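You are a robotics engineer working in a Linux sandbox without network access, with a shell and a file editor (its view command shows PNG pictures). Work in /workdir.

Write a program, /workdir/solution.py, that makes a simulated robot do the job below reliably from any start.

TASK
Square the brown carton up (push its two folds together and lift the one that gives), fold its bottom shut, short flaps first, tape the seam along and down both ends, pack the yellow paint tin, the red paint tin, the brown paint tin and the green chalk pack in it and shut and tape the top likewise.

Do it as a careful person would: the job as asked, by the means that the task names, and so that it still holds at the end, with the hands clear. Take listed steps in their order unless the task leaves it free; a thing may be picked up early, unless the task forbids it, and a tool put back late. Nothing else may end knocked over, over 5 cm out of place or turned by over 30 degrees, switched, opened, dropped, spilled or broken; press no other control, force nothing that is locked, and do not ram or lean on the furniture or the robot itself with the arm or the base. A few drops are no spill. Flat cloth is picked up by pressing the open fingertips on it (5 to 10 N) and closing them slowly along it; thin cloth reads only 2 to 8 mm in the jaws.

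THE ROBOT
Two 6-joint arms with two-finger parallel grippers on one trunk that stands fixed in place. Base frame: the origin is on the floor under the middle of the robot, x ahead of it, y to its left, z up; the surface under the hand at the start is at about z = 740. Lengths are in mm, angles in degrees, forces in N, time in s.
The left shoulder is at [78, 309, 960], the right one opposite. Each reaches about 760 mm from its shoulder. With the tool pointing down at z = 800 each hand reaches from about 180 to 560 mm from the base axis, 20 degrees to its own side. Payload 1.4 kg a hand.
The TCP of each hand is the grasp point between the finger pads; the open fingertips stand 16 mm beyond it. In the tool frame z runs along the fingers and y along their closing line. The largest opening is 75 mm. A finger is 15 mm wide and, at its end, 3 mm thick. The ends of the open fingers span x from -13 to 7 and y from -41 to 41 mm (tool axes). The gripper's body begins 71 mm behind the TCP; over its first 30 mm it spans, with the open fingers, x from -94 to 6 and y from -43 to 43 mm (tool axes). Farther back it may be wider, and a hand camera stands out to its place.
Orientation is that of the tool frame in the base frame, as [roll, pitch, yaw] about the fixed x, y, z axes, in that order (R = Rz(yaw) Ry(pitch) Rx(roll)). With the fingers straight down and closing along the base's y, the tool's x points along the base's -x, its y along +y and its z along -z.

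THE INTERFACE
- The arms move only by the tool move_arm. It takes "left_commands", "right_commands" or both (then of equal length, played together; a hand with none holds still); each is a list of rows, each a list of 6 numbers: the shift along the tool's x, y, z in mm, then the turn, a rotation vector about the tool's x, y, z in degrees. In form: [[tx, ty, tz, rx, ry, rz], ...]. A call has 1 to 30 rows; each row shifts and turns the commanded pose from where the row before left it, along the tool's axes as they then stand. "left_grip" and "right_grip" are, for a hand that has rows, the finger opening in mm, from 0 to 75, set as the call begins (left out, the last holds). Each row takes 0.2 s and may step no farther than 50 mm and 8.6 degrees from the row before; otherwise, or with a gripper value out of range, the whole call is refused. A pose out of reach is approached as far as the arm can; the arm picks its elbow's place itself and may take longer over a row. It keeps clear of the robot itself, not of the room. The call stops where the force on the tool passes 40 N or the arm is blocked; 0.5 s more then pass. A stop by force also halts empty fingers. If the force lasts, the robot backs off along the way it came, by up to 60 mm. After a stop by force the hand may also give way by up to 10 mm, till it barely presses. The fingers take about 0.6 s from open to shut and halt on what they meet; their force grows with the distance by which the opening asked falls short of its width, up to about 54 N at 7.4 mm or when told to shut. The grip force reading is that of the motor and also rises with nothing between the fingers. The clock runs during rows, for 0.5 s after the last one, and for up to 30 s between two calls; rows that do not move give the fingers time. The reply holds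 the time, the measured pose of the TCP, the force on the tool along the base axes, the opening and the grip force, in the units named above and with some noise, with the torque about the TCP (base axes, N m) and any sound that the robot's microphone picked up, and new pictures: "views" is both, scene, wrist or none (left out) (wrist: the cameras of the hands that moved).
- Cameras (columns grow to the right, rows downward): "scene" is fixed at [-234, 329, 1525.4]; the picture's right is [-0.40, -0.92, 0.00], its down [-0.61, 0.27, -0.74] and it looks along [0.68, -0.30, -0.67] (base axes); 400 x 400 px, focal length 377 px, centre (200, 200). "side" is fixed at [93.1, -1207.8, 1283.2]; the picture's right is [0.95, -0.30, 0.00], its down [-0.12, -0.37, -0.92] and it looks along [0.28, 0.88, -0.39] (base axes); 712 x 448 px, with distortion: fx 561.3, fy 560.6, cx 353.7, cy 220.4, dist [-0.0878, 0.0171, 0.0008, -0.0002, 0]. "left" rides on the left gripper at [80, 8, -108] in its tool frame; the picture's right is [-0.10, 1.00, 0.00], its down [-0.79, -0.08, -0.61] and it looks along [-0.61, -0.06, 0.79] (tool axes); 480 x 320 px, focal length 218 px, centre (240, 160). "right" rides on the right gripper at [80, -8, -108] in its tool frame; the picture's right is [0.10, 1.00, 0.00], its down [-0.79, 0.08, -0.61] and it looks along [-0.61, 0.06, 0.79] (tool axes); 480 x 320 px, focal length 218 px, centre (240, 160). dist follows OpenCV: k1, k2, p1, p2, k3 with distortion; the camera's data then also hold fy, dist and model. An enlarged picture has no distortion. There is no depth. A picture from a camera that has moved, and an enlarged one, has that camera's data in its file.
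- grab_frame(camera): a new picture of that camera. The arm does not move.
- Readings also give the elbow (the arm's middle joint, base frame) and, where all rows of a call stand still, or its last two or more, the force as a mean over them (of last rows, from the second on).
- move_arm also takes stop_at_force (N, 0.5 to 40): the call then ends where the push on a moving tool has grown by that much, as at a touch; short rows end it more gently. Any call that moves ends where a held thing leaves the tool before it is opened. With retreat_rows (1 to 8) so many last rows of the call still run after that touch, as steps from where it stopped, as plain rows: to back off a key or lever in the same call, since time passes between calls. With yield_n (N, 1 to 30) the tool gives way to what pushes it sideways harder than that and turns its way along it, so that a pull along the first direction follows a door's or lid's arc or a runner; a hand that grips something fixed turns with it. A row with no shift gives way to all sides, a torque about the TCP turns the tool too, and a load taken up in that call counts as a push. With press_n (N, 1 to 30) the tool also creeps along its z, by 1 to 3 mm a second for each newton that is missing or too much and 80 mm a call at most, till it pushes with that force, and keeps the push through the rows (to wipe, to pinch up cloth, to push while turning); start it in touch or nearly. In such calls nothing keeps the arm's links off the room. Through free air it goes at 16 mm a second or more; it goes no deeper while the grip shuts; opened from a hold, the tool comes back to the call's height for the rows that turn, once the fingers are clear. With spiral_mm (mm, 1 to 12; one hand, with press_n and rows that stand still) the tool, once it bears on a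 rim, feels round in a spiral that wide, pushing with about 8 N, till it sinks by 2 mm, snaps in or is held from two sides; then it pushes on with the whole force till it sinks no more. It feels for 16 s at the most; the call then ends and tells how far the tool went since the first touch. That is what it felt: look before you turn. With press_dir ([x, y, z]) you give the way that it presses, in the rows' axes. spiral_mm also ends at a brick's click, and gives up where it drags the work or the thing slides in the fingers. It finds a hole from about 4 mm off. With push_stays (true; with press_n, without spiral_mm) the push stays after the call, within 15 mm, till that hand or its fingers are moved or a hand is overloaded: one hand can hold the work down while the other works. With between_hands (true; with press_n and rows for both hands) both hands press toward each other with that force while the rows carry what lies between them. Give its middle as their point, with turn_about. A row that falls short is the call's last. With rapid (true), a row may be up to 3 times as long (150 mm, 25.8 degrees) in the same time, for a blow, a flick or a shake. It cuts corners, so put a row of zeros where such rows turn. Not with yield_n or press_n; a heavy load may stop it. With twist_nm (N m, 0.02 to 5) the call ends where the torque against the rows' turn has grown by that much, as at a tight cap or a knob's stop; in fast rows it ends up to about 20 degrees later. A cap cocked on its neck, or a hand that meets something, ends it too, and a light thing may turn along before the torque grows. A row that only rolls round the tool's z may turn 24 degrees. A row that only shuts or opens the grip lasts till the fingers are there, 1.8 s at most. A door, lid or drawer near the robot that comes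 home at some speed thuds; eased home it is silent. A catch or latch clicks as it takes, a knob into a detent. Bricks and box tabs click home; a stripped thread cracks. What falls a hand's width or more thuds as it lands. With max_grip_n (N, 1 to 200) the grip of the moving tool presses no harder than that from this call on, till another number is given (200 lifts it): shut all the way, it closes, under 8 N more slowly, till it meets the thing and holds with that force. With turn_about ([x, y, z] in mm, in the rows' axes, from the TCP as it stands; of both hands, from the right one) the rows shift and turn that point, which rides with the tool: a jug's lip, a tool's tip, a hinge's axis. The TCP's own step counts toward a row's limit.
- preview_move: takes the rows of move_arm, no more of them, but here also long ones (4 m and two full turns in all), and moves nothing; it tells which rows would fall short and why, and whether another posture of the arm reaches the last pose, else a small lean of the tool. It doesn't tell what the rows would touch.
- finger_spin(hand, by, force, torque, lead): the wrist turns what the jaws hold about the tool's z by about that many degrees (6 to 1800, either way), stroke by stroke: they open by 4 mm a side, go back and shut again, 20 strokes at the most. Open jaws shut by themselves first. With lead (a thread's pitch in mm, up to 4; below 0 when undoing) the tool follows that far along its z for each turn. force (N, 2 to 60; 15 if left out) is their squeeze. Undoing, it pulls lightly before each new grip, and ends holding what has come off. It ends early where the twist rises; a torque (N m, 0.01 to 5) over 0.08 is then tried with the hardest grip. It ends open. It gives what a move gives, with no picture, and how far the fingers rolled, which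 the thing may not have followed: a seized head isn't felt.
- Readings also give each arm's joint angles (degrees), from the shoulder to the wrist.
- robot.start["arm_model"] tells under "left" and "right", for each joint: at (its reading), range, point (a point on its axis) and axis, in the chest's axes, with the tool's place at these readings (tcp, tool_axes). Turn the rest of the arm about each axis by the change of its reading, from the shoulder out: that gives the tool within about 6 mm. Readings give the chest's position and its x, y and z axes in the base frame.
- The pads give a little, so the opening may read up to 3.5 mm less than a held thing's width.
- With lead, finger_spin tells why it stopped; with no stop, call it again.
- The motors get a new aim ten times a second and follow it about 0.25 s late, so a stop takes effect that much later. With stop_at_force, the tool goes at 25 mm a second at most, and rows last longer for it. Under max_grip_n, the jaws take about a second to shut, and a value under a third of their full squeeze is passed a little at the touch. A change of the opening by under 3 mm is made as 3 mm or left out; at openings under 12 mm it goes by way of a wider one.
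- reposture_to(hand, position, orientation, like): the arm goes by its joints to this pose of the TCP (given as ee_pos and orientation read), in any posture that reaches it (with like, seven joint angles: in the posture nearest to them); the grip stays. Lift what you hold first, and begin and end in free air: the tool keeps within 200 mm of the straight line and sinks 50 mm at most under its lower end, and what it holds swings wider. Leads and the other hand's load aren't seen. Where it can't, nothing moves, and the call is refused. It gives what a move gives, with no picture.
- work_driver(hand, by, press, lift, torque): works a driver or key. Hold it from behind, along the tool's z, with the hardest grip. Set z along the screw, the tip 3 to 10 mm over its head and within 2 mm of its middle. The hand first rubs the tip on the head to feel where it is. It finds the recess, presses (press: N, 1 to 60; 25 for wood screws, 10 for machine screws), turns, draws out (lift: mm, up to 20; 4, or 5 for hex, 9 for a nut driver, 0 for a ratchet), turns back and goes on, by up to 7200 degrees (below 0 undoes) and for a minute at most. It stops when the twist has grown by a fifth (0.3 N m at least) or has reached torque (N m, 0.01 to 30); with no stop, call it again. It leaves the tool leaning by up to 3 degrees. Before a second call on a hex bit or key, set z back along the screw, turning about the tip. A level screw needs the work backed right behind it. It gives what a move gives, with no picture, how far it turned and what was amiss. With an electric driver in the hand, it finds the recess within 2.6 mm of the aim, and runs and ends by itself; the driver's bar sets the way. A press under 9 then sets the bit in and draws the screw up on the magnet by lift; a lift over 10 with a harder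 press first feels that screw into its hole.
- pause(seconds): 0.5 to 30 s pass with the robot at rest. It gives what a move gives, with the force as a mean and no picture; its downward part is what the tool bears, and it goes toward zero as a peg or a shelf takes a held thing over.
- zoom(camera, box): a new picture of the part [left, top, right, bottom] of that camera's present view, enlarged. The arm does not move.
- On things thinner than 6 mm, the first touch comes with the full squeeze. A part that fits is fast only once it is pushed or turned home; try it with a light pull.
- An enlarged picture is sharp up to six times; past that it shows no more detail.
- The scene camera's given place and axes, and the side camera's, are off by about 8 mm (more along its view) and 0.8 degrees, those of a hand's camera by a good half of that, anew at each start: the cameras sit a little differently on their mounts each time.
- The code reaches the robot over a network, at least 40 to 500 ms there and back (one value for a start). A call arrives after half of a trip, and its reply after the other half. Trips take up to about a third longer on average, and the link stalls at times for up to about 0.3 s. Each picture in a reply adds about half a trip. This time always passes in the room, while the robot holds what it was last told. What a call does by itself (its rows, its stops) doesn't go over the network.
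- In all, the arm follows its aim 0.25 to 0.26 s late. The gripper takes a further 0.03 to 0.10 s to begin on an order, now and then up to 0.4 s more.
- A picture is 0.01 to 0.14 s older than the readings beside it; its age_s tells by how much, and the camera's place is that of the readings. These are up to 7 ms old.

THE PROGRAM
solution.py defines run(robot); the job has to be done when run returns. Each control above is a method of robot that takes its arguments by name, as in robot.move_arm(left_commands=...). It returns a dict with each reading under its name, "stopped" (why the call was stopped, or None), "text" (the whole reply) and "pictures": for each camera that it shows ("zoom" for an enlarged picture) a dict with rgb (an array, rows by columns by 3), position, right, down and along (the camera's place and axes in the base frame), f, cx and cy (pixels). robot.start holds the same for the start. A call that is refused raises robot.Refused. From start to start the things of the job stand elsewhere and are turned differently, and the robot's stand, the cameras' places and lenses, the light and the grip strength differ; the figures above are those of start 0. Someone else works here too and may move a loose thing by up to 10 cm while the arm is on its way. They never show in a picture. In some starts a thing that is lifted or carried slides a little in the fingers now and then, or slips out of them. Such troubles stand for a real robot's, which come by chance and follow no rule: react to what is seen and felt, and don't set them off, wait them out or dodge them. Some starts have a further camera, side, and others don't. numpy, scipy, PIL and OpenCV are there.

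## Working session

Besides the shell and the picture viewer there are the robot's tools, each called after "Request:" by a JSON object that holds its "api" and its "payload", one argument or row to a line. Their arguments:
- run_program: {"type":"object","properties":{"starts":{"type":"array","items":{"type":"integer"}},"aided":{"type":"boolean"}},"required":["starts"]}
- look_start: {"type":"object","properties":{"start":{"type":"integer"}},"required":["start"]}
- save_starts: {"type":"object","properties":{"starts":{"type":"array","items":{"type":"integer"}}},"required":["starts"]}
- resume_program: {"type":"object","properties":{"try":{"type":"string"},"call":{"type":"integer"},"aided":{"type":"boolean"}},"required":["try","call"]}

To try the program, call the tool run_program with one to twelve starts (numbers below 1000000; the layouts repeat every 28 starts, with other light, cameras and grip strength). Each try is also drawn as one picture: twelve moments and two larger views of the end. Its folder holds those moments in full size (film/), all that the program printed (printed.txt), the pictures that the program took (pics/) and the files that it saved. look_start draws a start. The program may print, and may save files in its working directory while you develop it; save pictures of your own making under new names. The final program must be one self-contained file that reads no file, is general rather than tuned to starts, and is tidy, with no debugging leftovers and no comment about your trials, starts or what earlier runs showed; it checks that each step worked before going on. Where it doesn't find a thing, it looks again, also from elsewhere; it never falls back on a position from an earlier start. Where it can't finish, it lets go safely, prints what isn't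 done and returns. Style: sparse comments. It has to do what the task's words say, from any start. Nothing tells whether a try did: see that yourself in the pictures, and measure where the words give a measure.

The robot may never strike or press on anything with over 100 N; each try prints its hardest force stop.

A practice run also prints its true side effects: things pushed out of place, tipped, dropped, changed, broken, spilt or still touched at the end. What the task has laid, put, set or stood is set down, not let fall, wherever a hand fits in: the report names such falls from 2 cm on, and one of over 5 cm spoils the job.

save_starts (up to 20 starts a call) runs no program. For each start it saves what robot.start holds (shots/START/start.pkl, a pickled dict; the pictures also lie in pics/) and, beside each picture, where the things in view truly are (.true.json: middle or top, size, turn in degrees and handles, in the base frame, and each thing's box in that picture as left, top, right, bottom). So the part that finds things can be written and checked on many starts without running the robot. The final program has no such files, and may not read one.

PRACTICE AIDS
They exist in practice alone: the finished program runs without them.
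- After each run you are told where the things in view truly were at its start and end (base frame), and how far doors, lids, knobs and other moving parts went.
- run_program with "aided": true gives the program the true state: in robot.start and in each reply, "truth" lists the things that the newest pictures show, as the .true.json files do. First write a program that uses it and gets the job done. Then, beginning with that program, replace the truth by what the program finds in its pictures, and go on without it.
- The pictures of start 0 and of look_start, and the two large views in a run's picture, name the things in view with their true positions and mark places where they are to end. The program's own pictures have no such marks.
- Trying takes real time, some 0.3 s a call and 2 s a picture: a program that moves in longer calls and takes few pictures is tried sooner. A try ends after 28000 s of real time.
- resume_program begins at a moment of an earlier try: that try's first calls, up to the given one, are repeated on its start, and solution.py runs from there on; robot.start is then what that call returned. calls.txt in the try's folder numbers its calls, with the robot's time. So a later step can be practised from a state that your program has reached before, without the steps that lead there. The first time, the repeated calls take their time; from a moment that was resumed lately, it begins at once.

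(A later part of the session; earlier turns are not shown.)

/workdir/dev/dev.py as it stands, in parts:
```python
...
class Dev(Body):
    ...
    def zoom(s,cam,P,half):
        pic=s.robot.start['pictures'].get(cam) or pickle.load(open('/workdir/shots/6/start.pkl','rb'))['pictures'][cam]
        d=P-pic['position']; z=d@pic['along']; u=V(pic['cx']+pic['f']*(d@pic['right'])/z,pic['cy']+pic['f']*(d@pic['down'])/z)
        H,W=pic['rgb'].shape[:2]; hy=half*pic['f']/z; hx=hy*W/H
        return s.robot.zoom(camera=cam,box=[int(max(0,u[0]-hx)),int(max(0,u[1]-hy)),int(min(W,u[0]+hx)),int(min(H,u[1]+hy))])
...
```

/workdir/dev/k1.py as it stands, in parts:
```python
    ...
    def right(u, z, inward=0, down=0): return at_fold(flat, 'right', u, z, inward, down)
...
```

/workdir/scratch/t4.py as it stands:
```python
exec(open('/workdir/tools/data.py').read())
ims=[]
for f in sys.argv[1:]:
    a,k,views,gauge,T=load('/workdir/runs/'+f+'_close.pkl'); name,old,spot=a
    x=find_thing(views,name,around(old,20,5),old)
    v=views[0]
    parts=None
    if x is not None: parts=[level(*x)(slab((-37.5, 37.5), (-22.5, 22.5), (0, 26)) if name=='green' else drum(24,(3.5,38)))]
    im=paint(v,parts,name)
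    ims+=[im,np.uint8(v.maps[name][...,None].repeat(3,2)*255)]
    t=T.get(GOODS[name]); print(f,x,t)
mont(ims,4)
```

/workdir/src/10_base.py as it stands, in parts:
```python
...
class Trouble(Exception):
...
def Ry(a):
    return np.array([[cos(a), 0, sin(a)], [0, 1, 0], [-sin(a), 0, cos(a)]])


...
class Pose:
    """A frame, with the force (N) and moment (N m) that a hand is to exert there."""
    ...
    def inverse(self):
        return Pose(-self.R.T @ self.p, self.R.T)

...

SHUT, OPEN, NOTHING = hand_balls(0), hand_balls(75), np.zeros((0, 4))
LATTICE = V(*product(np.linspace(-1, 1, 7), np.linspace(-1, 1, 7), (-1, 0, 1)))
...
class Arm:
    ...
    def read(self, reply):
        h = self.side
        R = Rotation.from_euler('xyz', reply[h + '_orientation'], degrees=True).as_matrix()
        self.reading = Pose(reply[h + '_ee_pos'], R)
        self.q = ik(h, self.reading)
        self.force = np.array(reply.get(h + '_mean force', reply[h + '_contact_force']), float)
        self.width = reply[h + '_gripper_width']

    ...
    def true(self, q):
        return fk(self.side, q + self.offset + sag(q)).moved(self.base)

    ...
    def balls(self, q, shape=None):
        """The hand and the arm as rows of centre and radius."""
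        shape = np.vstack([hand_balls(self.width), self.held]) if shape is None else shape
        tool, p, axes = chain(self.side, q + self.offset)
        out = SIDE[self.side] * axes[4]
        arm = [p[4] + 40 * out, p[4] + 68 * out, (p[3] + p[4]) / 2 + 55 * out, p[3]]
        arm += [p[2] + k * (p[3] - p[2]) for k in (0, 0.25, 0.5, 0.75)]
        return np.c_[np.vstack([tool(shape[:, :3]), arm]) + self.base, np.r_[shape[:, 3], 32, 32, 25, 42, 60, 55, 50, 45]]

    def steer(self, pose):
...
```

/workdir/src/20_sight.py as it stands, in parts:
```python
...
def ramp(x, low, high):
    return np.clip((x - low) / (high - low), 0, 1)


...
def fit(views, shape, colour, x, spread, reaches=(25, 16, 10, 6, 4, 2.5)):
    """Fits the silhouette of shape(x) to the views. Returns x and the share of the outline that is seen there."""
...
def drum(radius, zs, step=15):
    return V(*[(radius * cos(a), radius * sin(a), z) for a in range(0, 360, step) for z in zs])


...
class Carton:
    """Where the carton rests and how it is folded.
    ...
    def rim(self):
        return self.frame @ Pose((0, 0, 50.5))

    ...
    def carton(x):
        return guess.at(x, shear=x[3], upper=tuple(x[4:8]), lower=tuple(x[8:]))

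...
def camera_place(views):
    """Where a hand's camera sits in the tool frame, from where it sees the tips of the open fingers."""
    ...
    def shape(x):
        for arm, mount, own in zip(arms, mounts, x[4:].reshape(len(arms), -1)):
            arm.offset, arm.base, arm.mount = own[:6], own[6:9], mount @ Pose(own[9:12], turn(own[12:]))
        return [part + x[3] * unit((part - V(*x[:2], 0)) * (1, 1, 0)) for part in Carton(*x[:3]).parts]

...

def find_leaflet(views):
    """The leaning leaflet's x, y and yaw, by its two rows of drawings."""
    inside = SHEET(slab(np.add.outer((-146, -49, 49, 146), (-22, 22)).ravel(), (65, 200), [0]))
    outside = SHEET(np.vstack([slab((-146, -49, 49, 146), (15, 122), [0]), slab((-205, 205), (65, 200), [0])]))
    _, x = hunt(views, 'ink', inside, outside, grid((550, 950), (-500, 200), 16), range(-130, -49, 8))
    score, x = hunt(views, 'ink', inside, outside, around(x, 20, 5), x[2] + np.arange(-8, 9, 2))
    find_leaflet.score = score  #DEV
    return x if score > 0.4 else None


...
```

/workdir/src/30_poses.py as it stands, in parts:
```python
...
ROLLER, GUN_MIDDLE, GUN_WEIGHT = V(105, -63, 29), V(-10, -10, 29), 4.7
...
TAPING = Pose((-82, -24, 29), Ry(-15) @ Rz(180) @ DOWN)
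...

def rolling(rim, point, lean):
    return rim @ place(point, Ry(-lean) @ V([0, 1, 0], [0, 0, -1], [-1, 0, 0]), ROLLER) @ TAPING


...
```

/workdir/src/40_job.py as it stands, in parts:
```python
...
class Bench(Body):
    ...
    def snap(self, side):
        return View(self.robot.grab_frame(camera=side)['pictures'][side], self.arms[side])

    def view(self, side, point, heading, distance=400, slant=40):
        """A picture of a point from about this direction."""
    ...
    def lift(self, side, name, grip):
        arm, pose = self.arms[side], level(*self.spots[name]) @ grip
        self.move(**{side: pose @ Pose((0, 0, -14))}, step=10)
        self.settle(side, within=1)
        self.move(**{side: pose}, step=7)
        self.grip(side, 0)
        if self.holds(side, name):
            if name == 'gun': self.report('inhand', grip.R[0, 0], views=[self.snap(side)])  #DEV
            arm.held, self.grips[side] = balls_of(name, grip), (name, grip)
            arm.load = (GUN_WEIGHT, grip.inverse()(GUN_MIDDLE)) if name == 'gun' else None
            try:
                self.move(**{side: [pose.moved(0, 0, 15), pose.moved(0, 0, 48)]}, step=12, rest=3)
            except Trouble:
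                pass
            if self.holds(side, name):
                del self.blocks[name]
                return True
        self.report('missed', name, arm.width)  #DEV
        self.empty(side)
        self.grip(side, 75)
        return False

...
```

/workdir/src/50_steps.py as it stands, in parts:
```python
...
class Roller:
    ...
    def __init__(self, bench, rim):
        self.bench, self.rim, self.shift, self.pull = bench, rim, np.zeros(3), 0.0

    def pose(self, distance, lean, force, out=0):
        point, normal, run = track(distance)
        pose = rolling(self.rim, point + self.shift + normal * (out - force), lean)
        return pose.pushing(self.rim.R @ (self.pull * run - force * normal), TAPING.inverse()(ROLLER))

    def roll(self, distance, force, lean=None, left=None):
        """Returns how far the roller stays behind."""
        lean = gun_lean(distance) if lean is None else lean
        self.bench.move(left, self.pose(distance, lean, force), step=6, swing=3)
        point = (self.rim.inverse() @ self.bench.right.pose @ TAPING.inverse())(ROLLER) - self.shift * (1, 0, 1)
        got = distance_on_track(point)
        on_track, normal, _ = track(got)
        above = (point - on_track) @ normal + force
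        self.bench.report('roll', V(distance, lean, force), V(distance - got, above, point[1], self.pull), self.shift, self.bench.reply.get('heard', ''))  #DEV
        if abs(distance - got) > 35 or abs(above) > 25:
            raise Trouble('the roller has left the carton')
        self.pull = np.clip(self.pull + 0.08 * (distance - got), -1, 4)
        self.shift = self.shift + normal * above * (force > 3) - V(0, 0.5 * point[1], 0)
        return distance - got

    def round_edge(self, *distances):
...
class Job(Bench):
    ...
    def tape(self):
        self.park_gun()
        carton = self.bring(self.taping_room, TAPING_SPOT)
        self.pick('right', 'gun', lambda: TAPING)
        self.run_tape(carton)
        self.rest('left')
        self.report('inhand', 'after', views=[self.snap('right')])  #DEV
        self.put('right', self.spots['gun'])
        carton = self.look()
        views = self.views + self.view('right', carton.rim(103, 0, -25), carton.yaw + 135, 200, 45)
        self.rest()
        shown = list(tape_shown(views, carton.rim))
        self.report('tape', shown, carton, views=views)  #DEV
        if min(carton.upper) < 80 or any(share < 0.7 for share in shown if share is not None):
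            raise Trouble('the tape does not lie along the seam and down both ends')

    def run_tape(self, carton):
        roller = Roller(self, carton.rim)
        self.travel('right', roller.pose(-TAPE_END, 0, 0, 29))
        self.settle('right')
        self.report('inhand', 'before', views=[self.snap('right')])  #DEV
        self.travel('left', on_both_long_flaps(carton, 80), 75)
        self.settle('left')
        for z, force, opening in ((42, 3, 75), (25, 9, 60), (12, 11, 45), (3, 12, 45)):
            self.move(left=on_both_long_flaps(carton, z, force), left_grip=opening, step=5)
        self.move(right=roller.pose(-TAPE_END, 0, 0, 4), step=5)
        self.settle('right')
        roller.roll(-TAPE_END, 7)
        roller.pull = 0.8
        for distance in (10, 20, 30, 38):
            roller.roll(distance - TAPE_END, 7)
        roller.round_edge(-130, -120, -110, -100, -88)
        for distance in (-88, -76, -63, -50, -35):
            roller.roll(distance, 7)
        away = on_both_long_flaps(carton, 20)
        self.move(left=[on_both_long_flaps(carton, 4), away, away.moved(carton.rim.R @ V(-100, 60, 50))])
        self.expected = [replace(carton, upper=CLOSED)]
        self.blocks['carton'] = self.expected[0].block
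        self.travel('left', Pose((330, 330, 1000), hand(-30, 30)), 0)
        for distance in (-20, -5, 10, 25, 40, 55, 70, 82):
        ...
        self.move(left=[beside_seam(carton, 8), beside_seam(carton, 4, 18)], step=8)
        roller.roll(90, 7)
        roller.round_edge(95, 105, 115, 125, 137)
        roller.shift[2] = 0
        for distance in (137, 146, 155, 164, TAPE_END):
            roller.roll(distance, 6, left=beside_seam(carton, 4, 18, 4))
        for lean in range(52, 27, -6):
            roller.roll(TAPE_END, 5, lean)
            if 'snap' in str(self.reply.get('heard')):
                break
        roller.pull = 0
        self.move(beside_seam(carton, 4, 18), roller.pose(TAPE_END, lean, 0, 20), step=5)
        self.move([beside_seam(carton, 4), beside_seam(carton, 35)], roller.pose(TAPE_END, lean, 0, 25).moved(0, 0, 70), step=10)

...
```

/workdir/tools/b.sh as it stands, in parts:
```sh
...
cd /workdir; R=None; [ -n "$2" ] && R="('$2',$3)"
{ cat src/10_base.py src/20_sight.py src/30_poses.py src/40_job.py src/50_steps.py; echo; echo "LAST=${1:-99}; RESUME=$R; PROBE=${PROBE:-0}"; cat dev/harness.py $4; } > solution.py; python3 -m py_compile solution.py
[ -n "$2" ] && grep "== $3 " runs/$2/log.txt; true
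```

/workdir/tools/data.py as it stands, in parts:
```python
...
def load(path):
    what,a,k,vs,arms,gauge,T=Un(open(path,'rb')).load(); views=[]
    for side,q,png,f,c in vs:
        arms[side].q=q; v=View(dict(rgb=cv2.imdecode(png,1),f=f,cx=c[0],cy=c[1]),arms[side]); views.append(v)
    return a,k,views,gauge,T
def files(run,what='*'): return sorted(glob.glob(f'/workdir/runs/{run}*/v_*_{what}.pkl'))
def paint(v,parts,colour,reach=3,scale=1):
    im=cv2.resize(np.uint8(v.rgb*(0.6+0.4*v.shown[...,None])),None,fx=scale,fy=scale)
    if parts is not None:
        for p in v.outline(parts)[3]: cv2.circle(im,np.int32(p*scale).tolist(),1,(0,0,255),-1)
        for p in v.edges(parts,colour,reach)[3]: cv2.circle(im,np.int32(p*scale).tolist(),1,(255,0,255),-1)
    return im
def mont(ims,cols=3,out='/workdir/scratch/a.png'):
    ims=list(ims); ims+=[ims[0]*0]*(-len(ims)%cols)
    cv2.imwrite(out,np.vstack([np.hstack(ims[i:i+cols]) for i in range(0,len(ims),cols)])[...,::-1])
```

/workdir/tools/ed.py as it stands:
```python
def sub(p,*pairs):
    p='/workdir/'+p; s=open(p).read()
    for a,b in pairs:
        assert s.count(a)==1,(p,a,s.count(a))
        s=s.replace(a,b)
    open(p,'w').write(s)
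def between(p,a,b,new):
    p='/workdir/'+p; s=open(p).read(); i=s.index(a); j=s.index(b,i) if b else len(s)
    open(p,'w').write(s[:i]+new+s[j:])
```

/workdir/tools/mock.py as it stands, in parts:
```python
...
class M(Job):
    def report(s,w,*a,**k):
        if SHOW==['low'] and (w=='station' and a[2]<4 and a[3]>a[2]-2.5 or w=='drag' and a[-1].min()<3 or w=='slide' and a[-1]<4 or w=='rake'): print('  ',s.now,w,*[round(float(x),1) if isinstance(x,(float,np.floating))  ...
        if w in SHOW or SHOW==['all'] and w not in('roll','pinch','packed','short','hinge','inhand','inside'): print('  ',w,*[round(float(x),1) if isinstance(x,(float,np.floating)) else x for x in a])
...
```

```bash
cd /workdir; cat > scratch/x1.py <<'EOF'
def run(robot):
    for c in ('scene','side','left','right'):
        try: robot.grab_frame(camera=c)
        except Exception as e: print(c,e)
    robot.zoom(camera='scene',box=[20,120,260,360])
EOF
cp scratch/x1.py solution.py
```

```text
(no output)
```

Request:
{"api": "resume_program", "payload": {
  "try": "109_start9",
  "call": 1020
}}

```text
start 9: the program ran to its end; ended at 1945 s after 5 calls; force stops 0; side effects: carton front top is still touched; tape gun is still touched; picture: runs/110_start9/film.png
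truly, at the start (base frame, mm): yellow paint tin middle [633.0, 81.0, 759.0], turned 119.0 degrees; brown carton inside top [326.0, -137.0, 813.0], turned -93.0 degrees; red paint tin middle [493.0, 170.0, 759.0], turned 118.0 degrees; brown paint tin middle [473.0, 68.0, 759.0], turned -53.0 degrees; green chalk pack middle [317.0, 46.0, 753.0], turned 7.0 degrees; brown carton left bottom flap middle [290.0, -104.0, 748.0], turned to 0.0 degrees (shut 90.0, open 0.0); brown carton front bottom flap middle [284.0, -134.0, 742.0], turned to 0.0 degrees (shut 90.0, open 0.0); brown carton left wall middle [372.0, -109.0, 748.0], turned to 2.0 degrees (shut 90.0, open 0.0); brown carton back bottom flap middle [276.0, -274.0, 751.0], turned to 0.0 degrees (shut 90.0, open 0.0); brown carton left top flap middle [454.0, -114.0, 748.0], turned to 0.0 degrees (shut 90.0, open 0.0); brown carton back wall middle [362.0, -279.0, 751.0], turned to 178.0 degrees (shut 90.0, open 0.0); brown carton front top flap middle [456.0, -144.0, 742.0], turned to 0.0 degrees (shut 90.0, open 0.0); brown carton right bottom flap middle [278.0, -304.0, 744.0], turned to -0.0 degrees (shut 90.0, open 0.0); brown carton right wall middle [361.0, -309.0, 744.0], turned to 2.0 degrees (shut 90.0, open 0.0); brown carton back top flap middle [448.0, -284.0, 751.0], turned to 0.0 degrees (shut 90.0, open 0.0); brown carton right top flap middle [443.0, -314.0, 744.0], turned to -0.0 degrees (shut 90.0, open 0.0)
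truly, at the end (base frame, mm): brown carton middle [513.0, 156.0, 792.0], turned -28.0 degrees; brown carton front top flap middle [497.0, 124.0, 843.0], turned to 90.3 degrees (shut 90.0, open 0.0); red tape gun middle [314.0, 180.0, 974.0], turned -28.0 degrees; brown carton left top flap middle [425.0, 122.0, 839.0], turned to 90.0 degrees (shut 90.0, open 0.0); brown carton back top flap middle [469.0, 57.0, 843.0], turned to 90.3 degrees (shut 90.0, open 0.0); brown carton right top flap middle [541.0, 59.0, 839.0], turned to 90.0 degrees (shut 90.0, open 0.0); brown carton left wall middle [392.0, 137.0, 792.0], turned to 87.2 degrees (shut 90.0, open 0.0); brown carton right wall middle [573.0, 43.0, 792.0], turned to 87.2 degrees (shut 90.0, open 0.0); brown carton back wall middle [453.0, 25.0, 792.0], turned to 92.8 degrees (shut 90.0, open 0.0)
truly, parts that move: brown carton left bottom flap turns from 90 (shut) to 0 (open) degrees: 0 at the start, 0 to 136.9 on the way, 89.7 at the end; brown carton front bottom flap turns from 90 (shut) to 0 (open) degrees: 0 at the start, -1.3 to 90.4 on the way, 90 at the end; brown carton left wall turns from 90 (shut) to 0 (open) degrees: 2 at the start, 2 to 135 on the way, 87.2 at the end; brown carton back bottom flap turns from 90 (shut) to 0 (open) degrees: 0 at the start, -17.8 to 90.3 on the way, 90 at the end; brown carton left top flap turns from 90 (shut) to 0 (open) degrees: 0 at the start, 0 to 137.7 on the way, 90 at the end; brown carton back wall turns from 90 (shut) to 0 (open) degrees: 178 at the start, 45 to 178 on the way, 92.8 at the end; brown carton front top flap turns from 90 (shut) to 0 (open) degrees: 0 at the start, -0.5 to 90.3 on the way, 90.3 at the end; brown carton right bottom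 flap turns from 90 (shut) to 0 (open) degrees: -0 at the start, -0 to 134.5 on the way, 89.7 at the end
```

```bash
cd /workdir; cat > scratch/t9.py <<'EOF'
exec(open('/workdir/tools/data.py').read())
def grip_seen(view, grip, spread, mode):
    def held(x): return grip @ Pose(x[:3], Ry(x[3]))
    hand=view.arm.true(view.q)
    x,seen=fit([view], lambda x:[(hand@held(x).inverse())(mode[0])],mode[1],np.zeros(4),spread,(20,14,9,6,4,3))
    return held(x),x,seen
D=[]
for f in files('108','inhand')+files('109','inhand'):
    a,k,views,gauge,T=load(f)
    v=views[0]; tone=np.log(v.rgb+4); 
    v.maps['roll']=np.float32(ramp(tone[...,0]-tone[...,2],0.3,0.7)*ramp(tone[...,0]-tone[...,1],0.08,0.2))
    D.append((f,a,v,T['red tape gun']['tilt']-90))
for R in (55,):
  for mode in ((drum(37,(54,55),10),'red'),(drum(R,(5,53),10),'tape'),(drum(R,(5,53),10),'roll')):
    out=[];refs=[]
    for f,a,v,t in D:
        if not isinstance(a[0],str):
            if a[0]>0.9: ref,x0,s0=grip_seen(v,TAPING,(6,3,6,0.001),mode); refs.append((*x0[:3],s0))
            continue
        if a[0]=='after': continue
        g,x,s=grip_seen(v,ref,(1,1,0.5,10),mode); out.append((t,x[3],s))
    o=np.array(out); print(mode[1],R,np.mean(refs,0),np.std(refs,0),np.min(refs,0)[3],o[:,2].min()); print(o[:,0]); print(o[:,1])
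EOF
python3 scratch/t9.py
```

```text
red 55 [ 2.   2.6 -1.8  1. ] [1.3 0.7 1.7 0. ] 0.8627450980392157 0.82
[ 0.  0.  0.  0.  0.  0.  0.  0.  0.  0.  0.  0.  1.  0.  0.  0.  1.  2.  4.  8.  0. -4.  1.  1.  1.  2.  5.  0.  1.  2.  1.  1.  0.]
[ 0.1  0.9 -1.   0.2  0.2 -2.9 -2.9  0.4  0.1  0.2 -0.1  0.5 -1.9 -2.1 -1.9 -1.   0.1 -1.8  4.2  7.9  0.   0.5 -2.  -1.9  0.4  2.4  6.  -1.6  0.3  4.9  0.3  0.1  0. ]
tape 55 [ 2.4  2.5 -1.9  0.8] [1.3 0.7 2.1 0.1] 0.6891891891891891 0.8428571428571429
[ 0.  0.  0.  0.  0.  0.  0.  0.  0.  0.  0.  0.  1.  0.  0.  0.  1.  2.  4.  8.  0. -4.  1.  1.  1.  2.  5.  0.  1.  2.  1.  1.  0.]
[ 0.1  0.9  0.3  0.4  0.3  0.4  0.2  0.4  0.   0.2 -0.1  0.6  0.3  0.2  0.1  0.7  0.3  0.4  4.5  8.4  0.   0.5  0.5  0.6  0.3  2.7  5.7  0.   0.1  3.9  0.4  0.4  0.1]
roll 55 [ 2.4  2.5 -1.9  1. ] [1.3 0.7 2.1 0. ] 0.868421052631579 0.9420289855072463
[ 0.  0.  0.  0.  0.  0.  0.  0.  0.  0.  0.  0.  1.  0.  0.  0.  1.  2.  4.  8.  0. -4.  1.  1.  1.  2.  5.  0.  1.  2.  1.  1.  0.]
[ 0.1  0.9  0.3  0.4  0.3  0.4  0.2  0.5  0.   0.2 -0.1  0.6  0.3  0.2  0.1  0.7  0.3  0.4  4.5  8.5  0.1  0.5  0.5  0.6  0.3  2.7  5.8  0.1  0.1  3.9  0.4  0.4  0.1]
```

```bash
cd /workdir; sed -i "s/for mode in (.*/for mode,sp in [((drum(R,(5,53),10),'tape'),sp) for sp in ((3,1,1,10),(5,1,2,10),(5,1,.1,10))]:/; s/grip_seen(v,ref,(1,1,0.5,10),mode); out.append((t,x\[3\],s))/grip_seen(v,ref,sp,mode); out.append((t,x[3],s,x[0]))/; s/print(o\[:,1\])/print(o[:,1]); print(o[:,3])/" scratch/t9.py; python3 scratch/t9.py
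```

```text
tape 55 [ 2.4  2.5 -1.9  0.8] [1.3 0.7 2.1 0.1] 0.6891891891891891 0.8571428571428571
[ 0.  0.  0.  0.  0.  0.  0.  0.  0.  0.  0.  0.  1.  0.  0.  0.  1.  2.  4.  8.  0. -4.  1.  1.  1.  2.  5.  0.  1.  2.  1.  1.  0.]
[ 0.1  0.9  0.3  0.4  0.3  0.4  0.2  0.5  0.   0.2 -0.1  0.6  0.3  0.1  0.1  0.7  0.3  0.5  4.4  8.3  0.   0.5  0.5  0.6  0.3  2.7  5.6  0.   0.1  3.4  0.4  0.4  0.1]
[ 0.1  0.3  0.1  0.1  0.1  0.2  0.1  0.1 -0.1 -0.  -0.1  0.1  0.   0.   0.1  0.2 -0.   0.1 -0.6 -0.7 -0.   0.1  0.2  0.1  0.1 -0.1 -0.5  0.1  0.1 -2.8  0.1  0.1  0.1]
tape 55 [ 2.4  2.5 -1.9  0.8] [1.3 0.7 2.1 0.1] 0.6891891891891891 0.8571428571428571
[ 0.  0.  0.  0.  0.  0.  0.  0.  0.  0.  0.  0.  1.  0.  0.  0.  1.  2.  4.  8.  0. -4.  1.  1.  1.  2.  5.  0.  1.  2.  1.  1.  0.]
[ 0.1  0.8  0.4  0.3  0.2  0.3  0.1  0.5  0.   0.1 -0.2  0.6  0.2  0.1  0.   0.6  0.3  0.5  4.3  8.1  0.1  0.5  0.5  0.6  0.4  2.6  5.4 -0.1  0.1  3.3  0.3  0.3  0. ]
[ 0.1  0.3  0.1  0.2  0.1  0.2  0.1  0.1 -0.1 -0.  -0.1  0.1  0.   0.1  0.1  0.2 -0.   0.  -0.6 -0.7 -0.   0.1  0.2  0.1  0.1 -0.1 -0.6  0.1  0.1 -2.9  0.1  0.2  0.1]
tape 55 [ 2.4  2.5 -1.9  0.8] [1.3 0.7 2.1 0.1] 0.6891891891891891 0.8571428571428571
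[ 0.  0.  0.  0.  0.  0.  0.  0.  0.  0.  0.  0.  1.  0.  0.  0.  1.  2.  4.  8.  0. -4.  1.  1.  1.  2.  5.  0.  1.  2.  1.  1.  0.]
[ 0.1  1.   0.3  0.4  0.3  0.4  0.2  0.5  0.   0.2 -0.1  0.6  0.3  0.2  0.1  0.7  0.3  0.4  4.4  8.4  0.   0.5  0.6  0.6  0.3  2.7  5.7  0.1  0.1  3.4  0.4  0.4  0.1]
[ 0.1  0.3  0.1  0.1  0.1  0.2  0.1  0.1 -0.1 -0.  -0.1  0.1  0.   0.   0.1  0.2 -0.   0.  -0.6 -0.7 -0.   0.1  0.2  0.1  0.1 -0.1 -0.5  0.   0.1 -2.9  0.1  0.1  0.1]
```

```bash
cd /workdir; cat > scratch/e.py <<'EOF'
exec(open('/workdir/tools/ed.py').read())
sub('src/10_base.py',
("""        arm = [p[4] + 40 * out, p[4] + 68 * out, (p[3] + p[4]) / 2 + 55 * out, p[3]]
        arm += [p[2] + k * (p[3] - p[2]) for k in (0, 0.25, 0.5, 0.75)]
        return np.c_[np.vstack([tool(shape[:, :3]), arm]) + self.base, np.r_[shape[:, 3], 32, 32, 25, 42, 60, 55, 50, 45]]
""", """        arm = [p[4] + 40 * out, p[4] + 68 * out, (p[3] + p[4]) / 2 + 55 * out]
        arm += [*np.linspace(p[3], p[2], 5), *np.linspace(p[2], p[1], 6)[1:4]]
        return np.c_[np.vstack([tool(shape[:, :3]), arm]) + self.base, np.r_[shape[:, 3], ARM_RADII]]
"""),
("SHUT, OPEN, NOTHING =", "ARM_RADII = (32, 32, 25, 42, 45, 50, 55, 60, 48, 46, 46)\nSHUT, OPEN, NOTHING ="))
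sub('src/20_sight.py',
("def find_leaflet(", '''def find_grip(view, grip, spread):
    """The hold on the tape gun by the edge of its roll: how far it is shifted and turned in the jaws from this one."""
    def held(x):
        return grip @ Pose(x[:3], Ry(x[3]))

    tool, roll = view.arm.true(view.q), drum(55, (5, 53), 10)
    x, seen = fit([view], lambda x: [(tool @ held(x).inverse())(roll)], 'tape', np.zeros(4), spread, (20, 14, 9, 6, 4, 3))
    print('grip', x, seen)  #DEV
    if seen < 0.4 or abs(x[3]) > 12:
        raise Trouble('the tape gun has slipped in the hand')
    return held(x)


def find_leaflet('''))
sub('src/30_poses.py',
("def rolling(rim, point, lean):", "def rolling(rim, point, lean, grip=TAPING):"),
("[-1, 0, 0]), ROLLER) @ TAPING", "[-1, 0, 0]), ROLLER) @ grip"))
sub('src/40_job.py',
("""            if name == 'gun': self.report('inhand', grip.R[0, 0], views=[self.snap(side)])  #DEV
""", """            if grip is TAPING:
                grip = find_grip(self.snap(side), grip, (6, 3, 6, 0.001))
"""))
sub('src/50_steps.py',
("""        self.bench, self.rim, self.shift, self.pull = bench, rim, np.zeros(3), 0.0
""", """        self.bench, self.rim, self.grip = bench, rim, bench.grips['right'][1]
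        self.shift, self.pull, self.heard = np.zeros(3), 0.0, ''
"""),
("normal * (out - force), lean)", "normal * (out - force), lean, self.grip)"),
("TAPING.inverse()(ROLLER))", "self.grip.inverse()(ROLLER))"),
("""        point = (self.rim.inverse() @ self.bench.right.pose @ TAPING.inverse())""", """        self.heard += str(self.bench.reply.get('heard'))
        point = (self.rim.inverse() @ self.bench.right.pose @ self.grip.inverse())"""),
("""        self.report('inhand', 'after', views=[self.snap('right')])  #DEV
""", ""),
("""        self.report('inhand', 'before', views=[self.snap('right')])  #DEV
""", """        roller.grip = find_grip(self.snap('right'), roller.grip, (3, 1, 1, 10))
        self.grips['right'] = 'gun', roller.grip
"""),
("""        for z, force, opening in ((42, 3, 75), (25, 9, 60), (12, 11, 45), (3, 12, 45)):
""", """        presses = [(42, 3, 75), (25, 9, 60), (12, 11, 45)] if min(carton.upper) < 80 else [(12, 0, 45)]
        for z, force, opening in presses + [(3, 12, 45)]:
"""),
("""        roller.round_edge(-130,""", """        if 'rip' not in roller.heard:
            raise Trouble('the tape does not take hold')
        roller.round_edge(-130,"""),
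("""            if 'snap' in str(self.reply.get('heard')):""", """            if 'snap' in str(self.reply.get('heard')):"""))
EOF
python3 scratch/e.py; grep -n "own\[-4" src/*.py; cut -c1-200 runs/109_start14/log.txt | tail -22;  cut -c1-200 runs/109_start15/log.txt | grep -n "brown\|TROUBLE" | head -24
```

```text
src/10_base.py:380:            upper_arm = np.linspace((60, 300 * SIDE[side], 930, 42), (*own[-4, :3], 42), 7)
65 close gun [ 402.3 -555.8   44. ] [ 398.2 -559.6   43.5  740.9] 0.88 0.93 true [ 401.7 -557.   769. ] 44.00 0
68 close red [402.7 209.8   0.  736.6] [393.3 216.9   0.  737.3] 1.00 0.56 true [408.1 203.9 759. ] -160.00 0
70 close red [393.3 216.9   0.  737.3] [385.4 220.6   0.  740.4] 1.00 0.48 true [408.1 203.9 759. ] -160.00 0
88 close red [460.  440.   14.7] [470.1 443.7  14.7 739.8] 1.00 0.63 true [488.1 422.8 759. ] -146.00 0
90 close brown [508.  183.5   0.  737.7] [501.7 192.5   0.  740.2] 0.94 0.56 true [515.7 177.4 759. ] -164.00 0
92 close brown [501.7 192.5   0.  740.2] [498.1 196.4   0.  740.1] 0.92 0.50 true [515.7 177.4 759. ] -164.00 0
110 close brown [400.  380.   14.6] [404.8 382.8  14.6 738.5] 0.94 0.56 true [422.3 364.7 759. ] -149.00 0
111 TROUBLE out of reach make_room clear_table park rake move steer
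112   LIMIT left [-17.2  19.   84.   20.   28.   89.    2. ]
122 look [476 -145 -69.2 r-90 s2 U0,0,-0,0 L0,-0,0,0] 0.70 | true [ 476.3 -148.1  746. ] s2
128 look [478 -147 -68.8 r-90 s2 U0,0,-0,0 L0,-0,0,0] 0.77 | true [ 476.3 -148.1  746. ] s2
129 TROUBLE out of reach make_room clear_table park rake move steer
130   LIMIT left [-17.2  19.   84.   20.   28.   89.    2. ]
140 look [476 -145 -69.4 r-90 s2 U0,0,-0,0 L0,-0,0,0] 0.71 | true [ 476.3 -148.1  746. ] s2
146 look [477 -146 -68.8 r-90 s2 U0,0,-0,0 L0,-0,0,0] 0.76 | true [ 476.3 -148.1  746. ] s2
147 TROUBLE out of reach make_room clear_table park rake move steer
148   LIMIT left [-17.2  19.   84.   20.   28.   89.    2. ]
158 look [476 -145 -69.3 r-90 s2 U0,0,-0,0 L0,-0,0,0] 0.71 | true [ 476.3 -148.1  746. ] s2
164 look [477 -146 -68.6 r-90 s2 U0,0,-0,0 L0,-0,0,0] 0.74 | true [ 476.3 -148.1  746. ] s2
165 TROUBLE out of reach make_room clear_table park rake move steer
166   LIMIT left [-17.2  19.   84.   20.   28.   89.    2. ]
170 FAILED (, line 1837, in do , line 1521, in make_room , line 1304, in clear_table , line 1285, in park , line 1272, in rake , line 367, in move , line 322, in steer) Trouble('out of reach')
3:39 survey leaflet[880. -79. -98.] gun[ 594.5 -482.8    1.8  743.1] yellow[643.2 162.4  -0.  738.6] red[495.1 135.3   0.  738. ] brown[738.5 239.1  -0.  739.5] green[400.  115.4 -46.5 740.7] gun [-0.7 
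17:136 close brown [738.5 239.1  -0.  739.5] None 0.27 0 true [741.  242.2 759. ] -104.00 0
18:141 close brown [738.8 240.7   0.  739.6] None 0.31 0 true [741.  242.2 759. ] -104.00 0
19:146 close brown [738.9 240.9   0.  739.6] None 0.29 0 true [741.  242.2 759. ] -104.00 0
20:151 close brown [738.7 241.    0.  739.6] None 0.31 0 true [741.  242.2 759. ] -104.00 0
21:156 close brown [738.6 240.8   0.  739.5] None 0.30 0 true [741.  242.2 759. ] -104.00 0
22:161 close brown [738.8 240.9   0.  739.6] None 0.28 0 true [741.  242.2 759. ] -104.00 0
23:164 TROUBLE the brown paint tin can not be picked up make_room clear_table park pick
25:177 close brown [738.8 240.8  -0.  739.6] None 0.19 0 true [741.  242.2 759. ] -104.00 0
26:182 close brown [739.2 240.8   0.  739.8] None 0.24 0 true [741.  242.2 759. ] -104.00 0
27:187 close brown [738.4 241.1   0.  739.5] None 0.28 0 true [741.  242.2 759. ] -104.00 0
28:192 close brown [738.8 241.    0.  739.6] None 0.20 0 true [741.  242.2 759. ] -104.00 0
29:197 close brown [738.9 240.9   0.  739.7] None 0.26 0 true [741.  242.2 759. ] -104.00 0
30:202 close brown [738.8 240.9   0.  739.7] None 0.28 0 true [741.  242.2 759. ] -104.00 0
31:205 TROUBLE the brown paint tin can not be picked up make_room clear_table park pick
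33:218 close brown [739.  240.7   0.  739.7] None 0.31 0 true [741.  242.2 759. ] -104.00 0
34:223 close brown [738.6 240.7   0.  739.6] None 0.27 0 true [741.  242.2 759. ] -104.00 0
35:228 close brown [738.4 240.6   0.  739.6] None 0.19 0 true [741.  242.2 759. ] -104.00 0
36:233 close brown [738.5 240.8   0.  739.5] None 0.11 0 true [741.  242.2 759. ] -104.00 0
37:238 close brown [738.6 241.1   0.  739.6] None 0.21 0 true [741.  242.2 759. ] -104.00 0
38:243 close brown [738.5 240.8   0.  739.7] None 0.19 0 true [741.  242.2 759. ] -104.00 0
39:246 TROUBLE the brown paint tin can not be picked up make_room clear_table park pick
41:259 close brown [738.5 240.8  -0.  739.6] None 0.24 0 true [741.  242.2 759. ] -104.00 0
42:264 close brown [738.6 240.5  -0.  739.6] None 0.17 0 true [741.  242.2 759. ] -104.00 0
```

```bash
cd /workdir; cut -c1-330 runs/109_start14/log.txt | head -4; grep -h calibrate runs/109_start*/log.txt | cut -c1-200; sed -i "s/^    x=find_thing/    x=find_thing/" scratch/t4.py; python3 scratch/t4.py 109_start14/v_0070 109_start14/v_0088 109_start15/v_0136 109_start15/v_0233 | cut -c1-100
```

```text
0 == 0 make room t0 real 0 cpu 0
39 calibrate [ 476.4 -148.   -69.1] 0.77 true [ 471.1 -140. ] -68.30 [-0.2 -2.4  1.7 -1.8  0.8 -1.7] [-1.3 -0.3  0.   0.6 -0.4  2.5]
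39 survey leaflet[ 907. -212.  -98.] gun[ 554.3 -473.8    7.7  741.6] yellow[568.7 323.3   0.  734.5] red[402.7 209.8   0.  736.6] brown[508.  183.5   0.  737.7] green[666.7  93.4  70.8 736.2] gun [-1.2  2.6] yellow [ 2.2 13.5] red [-5.4  5.9] brown [-7.7  6.1] green [2.1 1.1] table [ 330. -800.] [800. 495.]
41 close gun [ 554.3 -473.8    7.7  741.6] [ 552.9 -478.5    7.1  737.8] 0.88 0.90 true [ 555.5 -476.4  769. ] 7.00 0
38 calibrate [ 370.2 -267.  -108.8] 0.99 true [ 367.4 -273.4] -110.42 [-1.3  0.3  0.4  3.6 -0.8 -1.1] [ 0.6 -0.7 -0.5 -3.  -0.7  3.1]
223 TROUBLE the arm was stopped (by the other arm) make_room calibrate study travel move send send
323 calibrate [ 339.4 -270.3 -109.8] 0.96 true [ 337.4 -274.4] -110.42 [-1.4 -0.4  0.2  4.4 -1.1 -1.2] [ 0.1 -0.5  0.1 -3.8 -0.5  3.7]
39 calibrate [ 511.8 -182.3  -90. ] 0.99 true [ 520. -180.] -90.00 [-0.3 -0.5  0.1  2.3  0.  -0.4] [-0.1 -0.7  1.   0.6  0.3 -5.4]
235 calibrate [ 446.8 -124.8  -90.6] 0.92 true [ 456.7 -124. ] -90.57 [-0.2 -0.5  0.4  2.1 -0.1 -0.8] [ 0.1 -0.4  0.5  0.8  0.3 -5.1]
39 calibrate [ 476.4 -148.   -69.1] 0.77 true [ 471.1 -140. ] -68.30 [-0.2 -2.4  1.7 -1.8  0.8 -1.7] [-1.3 -0.3  0.   0.6 -0.4  2.5]
39 calibrate [ 492.3 -167.4 -106.3] 0.95 true [ 502.6 -165.8] -106.26 [-0.1  0.6  0.2 -0.2 -1.  -3.2] [-0.2 -0.8  0.3  2.9  0.3  1.5]
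38 calibrate [492.5 -96.3   9.5] 0.98 true [498.  -98.8] 9.74 [ 0.1 -0.5  0.3  0.5  0.4 -1.6] [-0.2 -0.7  0.4  0.6 -0.9  3.3]
256 calibrate [ 441.7 -128.9  -84.4] 0.98 true [ 446.7 -132.3] -84.86 [-0.2 -0.3  0.1  0.6  0.5 -1.4] [-0.4 -0.4  0.3  0.4 -1.   2.7]
38 calibrate [525.1 -19.6 -91.2] 0.97 true [520.4 -21. ] -91.15 [ 0.2 -0.1 -0.1 -2.4  1.4 -2.8] [-0.6 -0.6  1.3 -3.1 -2.1 -4.9]
217 calibrate [ 453.1 -113.9  -90.5] 0.94 true [ 446.4 -118. ] -91.15 [-0.1 -0.3  0.4 -2.6  1.5 -2.5] [-0.5 -0.7  1.2 -3.2 -2.  -5.3]
39 calibrate [ 324.6 -241.9  -63.7] 0.95 true [ 328.4 -242.5] -63.18 [ 0.1 -0.6  0.4 -0.7  0.3 -3.6] [-0.   0.  -0.8  1.4 -0.7 -2.2]
234 calibrate [ 408.1 -132.7  -82.9] 0.97 true [ 412.6 -132.5] -83.09 [-0.1 -0.3  0.4 -1.   0.3 -3.4] [-0.5 -1.1  0.6  0.5 -0.9 -2.9]
39 calibrate [ 356.9 -208.6  -92.4] 0.97 true [ 366.2 -209.1] -93.43 [-0.3  0.6  0.3  3.5 -1.  -0.5] [ 1.1 -0.6  0.6 -0.8  0.7 -3.6]
231 calibrate [ 446.5 -123.2  -91.2] 0.96 true [ 457.1 -123. ] -91.72 [-0.6  0.4  0.6  3.1 -1.1 -1.5] [ 0.4 -0.7  1.3 -1.5  0.6 -4.1]
109_start14/v_0070 [385.4 220.6   0.  740.4] {'name': 'red paint tin', 'centre': [398.0, 211.0, 759.
109_start14/v_0088 [470.1 443.7  14.7 739.8] {'name': 'red paint tin', 'centre': [475.0, 431.0, 759.
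109_start15/v_0136 None {'name': 'brown paint tin', 'centre': [751.0, 244.0, 759.0], 'size': [50.0, 
109_start15/v_0233 None {'name': 'brown paint tin', 'centre': [751.0, 244.0, 759.0], 'size': [50.0, 
```

View /workdir/scratch/a.png

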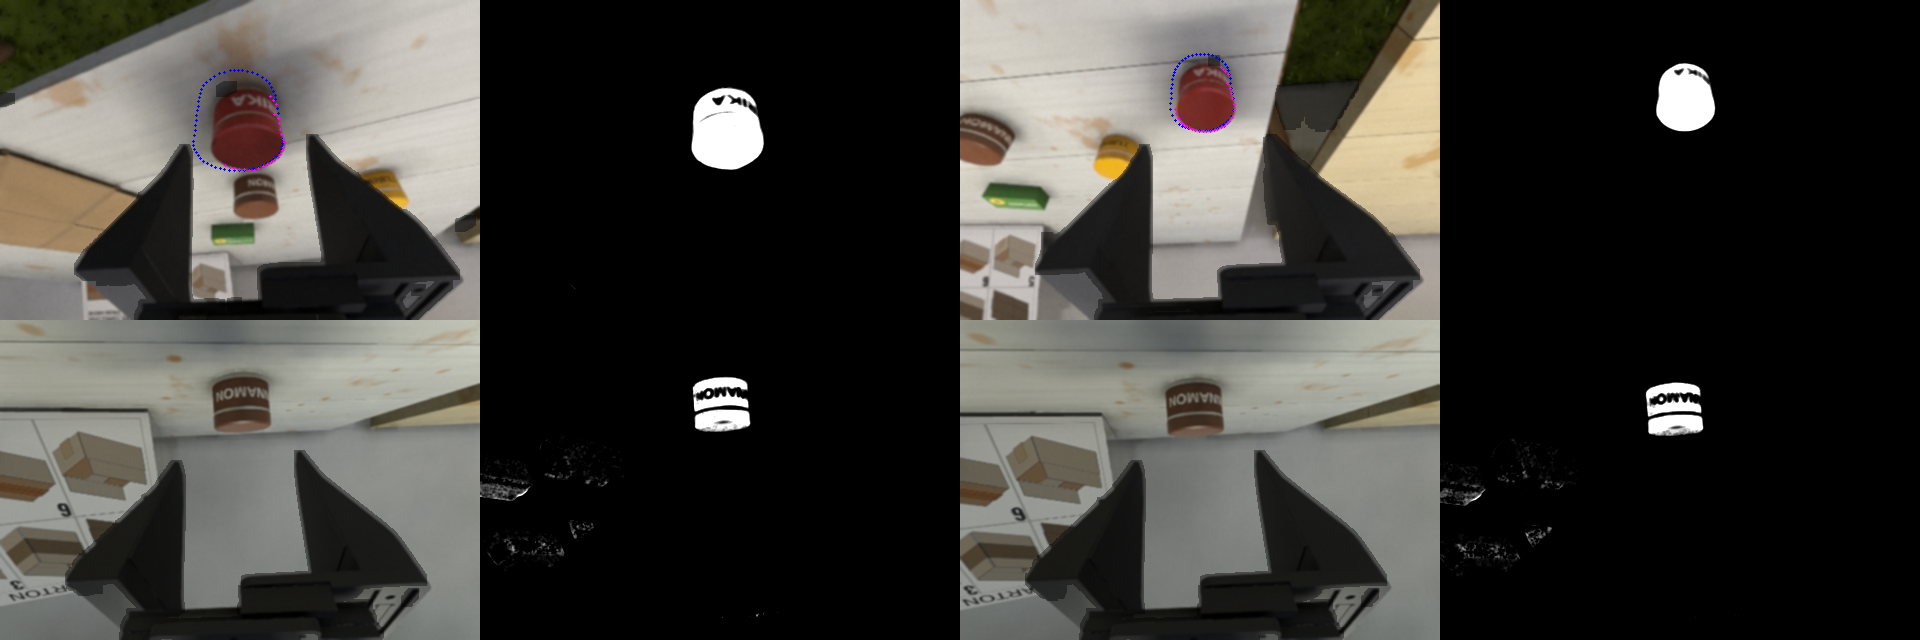

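```bash
cd /workdir; cat > scratch/t11.py <<'EOF'
exec(open('/workdir/tools/data.py').read())
a,k,views,gauge,T=load(glob.glob('/workdir/runs/'+sys.argv[1]+'*.pkl')[0])
print(a)
for arm in dict.fromkeys(v.arm for v in views): print(arm.side,arm.offset,arm.base,arm.mount.p,camera_place([v for v in views if v.arm is arm]))
ims=[]
for v in views:
    if v.arm.side!=sys.argv[2]: continue
    im=paint(v,Carton(*a[0]).parts,'card'); ims.append(im)
mont(ims,4)
EOF
python3 scratch/t11.py 109_start14/v_0039_cal left
```

```text
(array([ 476.4, -148. ,  -69.1]), np.float64(0.7726231386025201))
left [-0.2 -2.4  1.7 -1.8  0.8 -1.7] [-9.4  2.1 -1.9] [ 63.9  10.1 -77.1] [ 58.8  12.4 -77.5]
right [-1.3 -0.3  0.   0.6 -0.4  2.5] [ 9.4 -2.2 -1.7] [  79.2   -3.3 -107.7] [  79.6   -3.3 -107.9]
```

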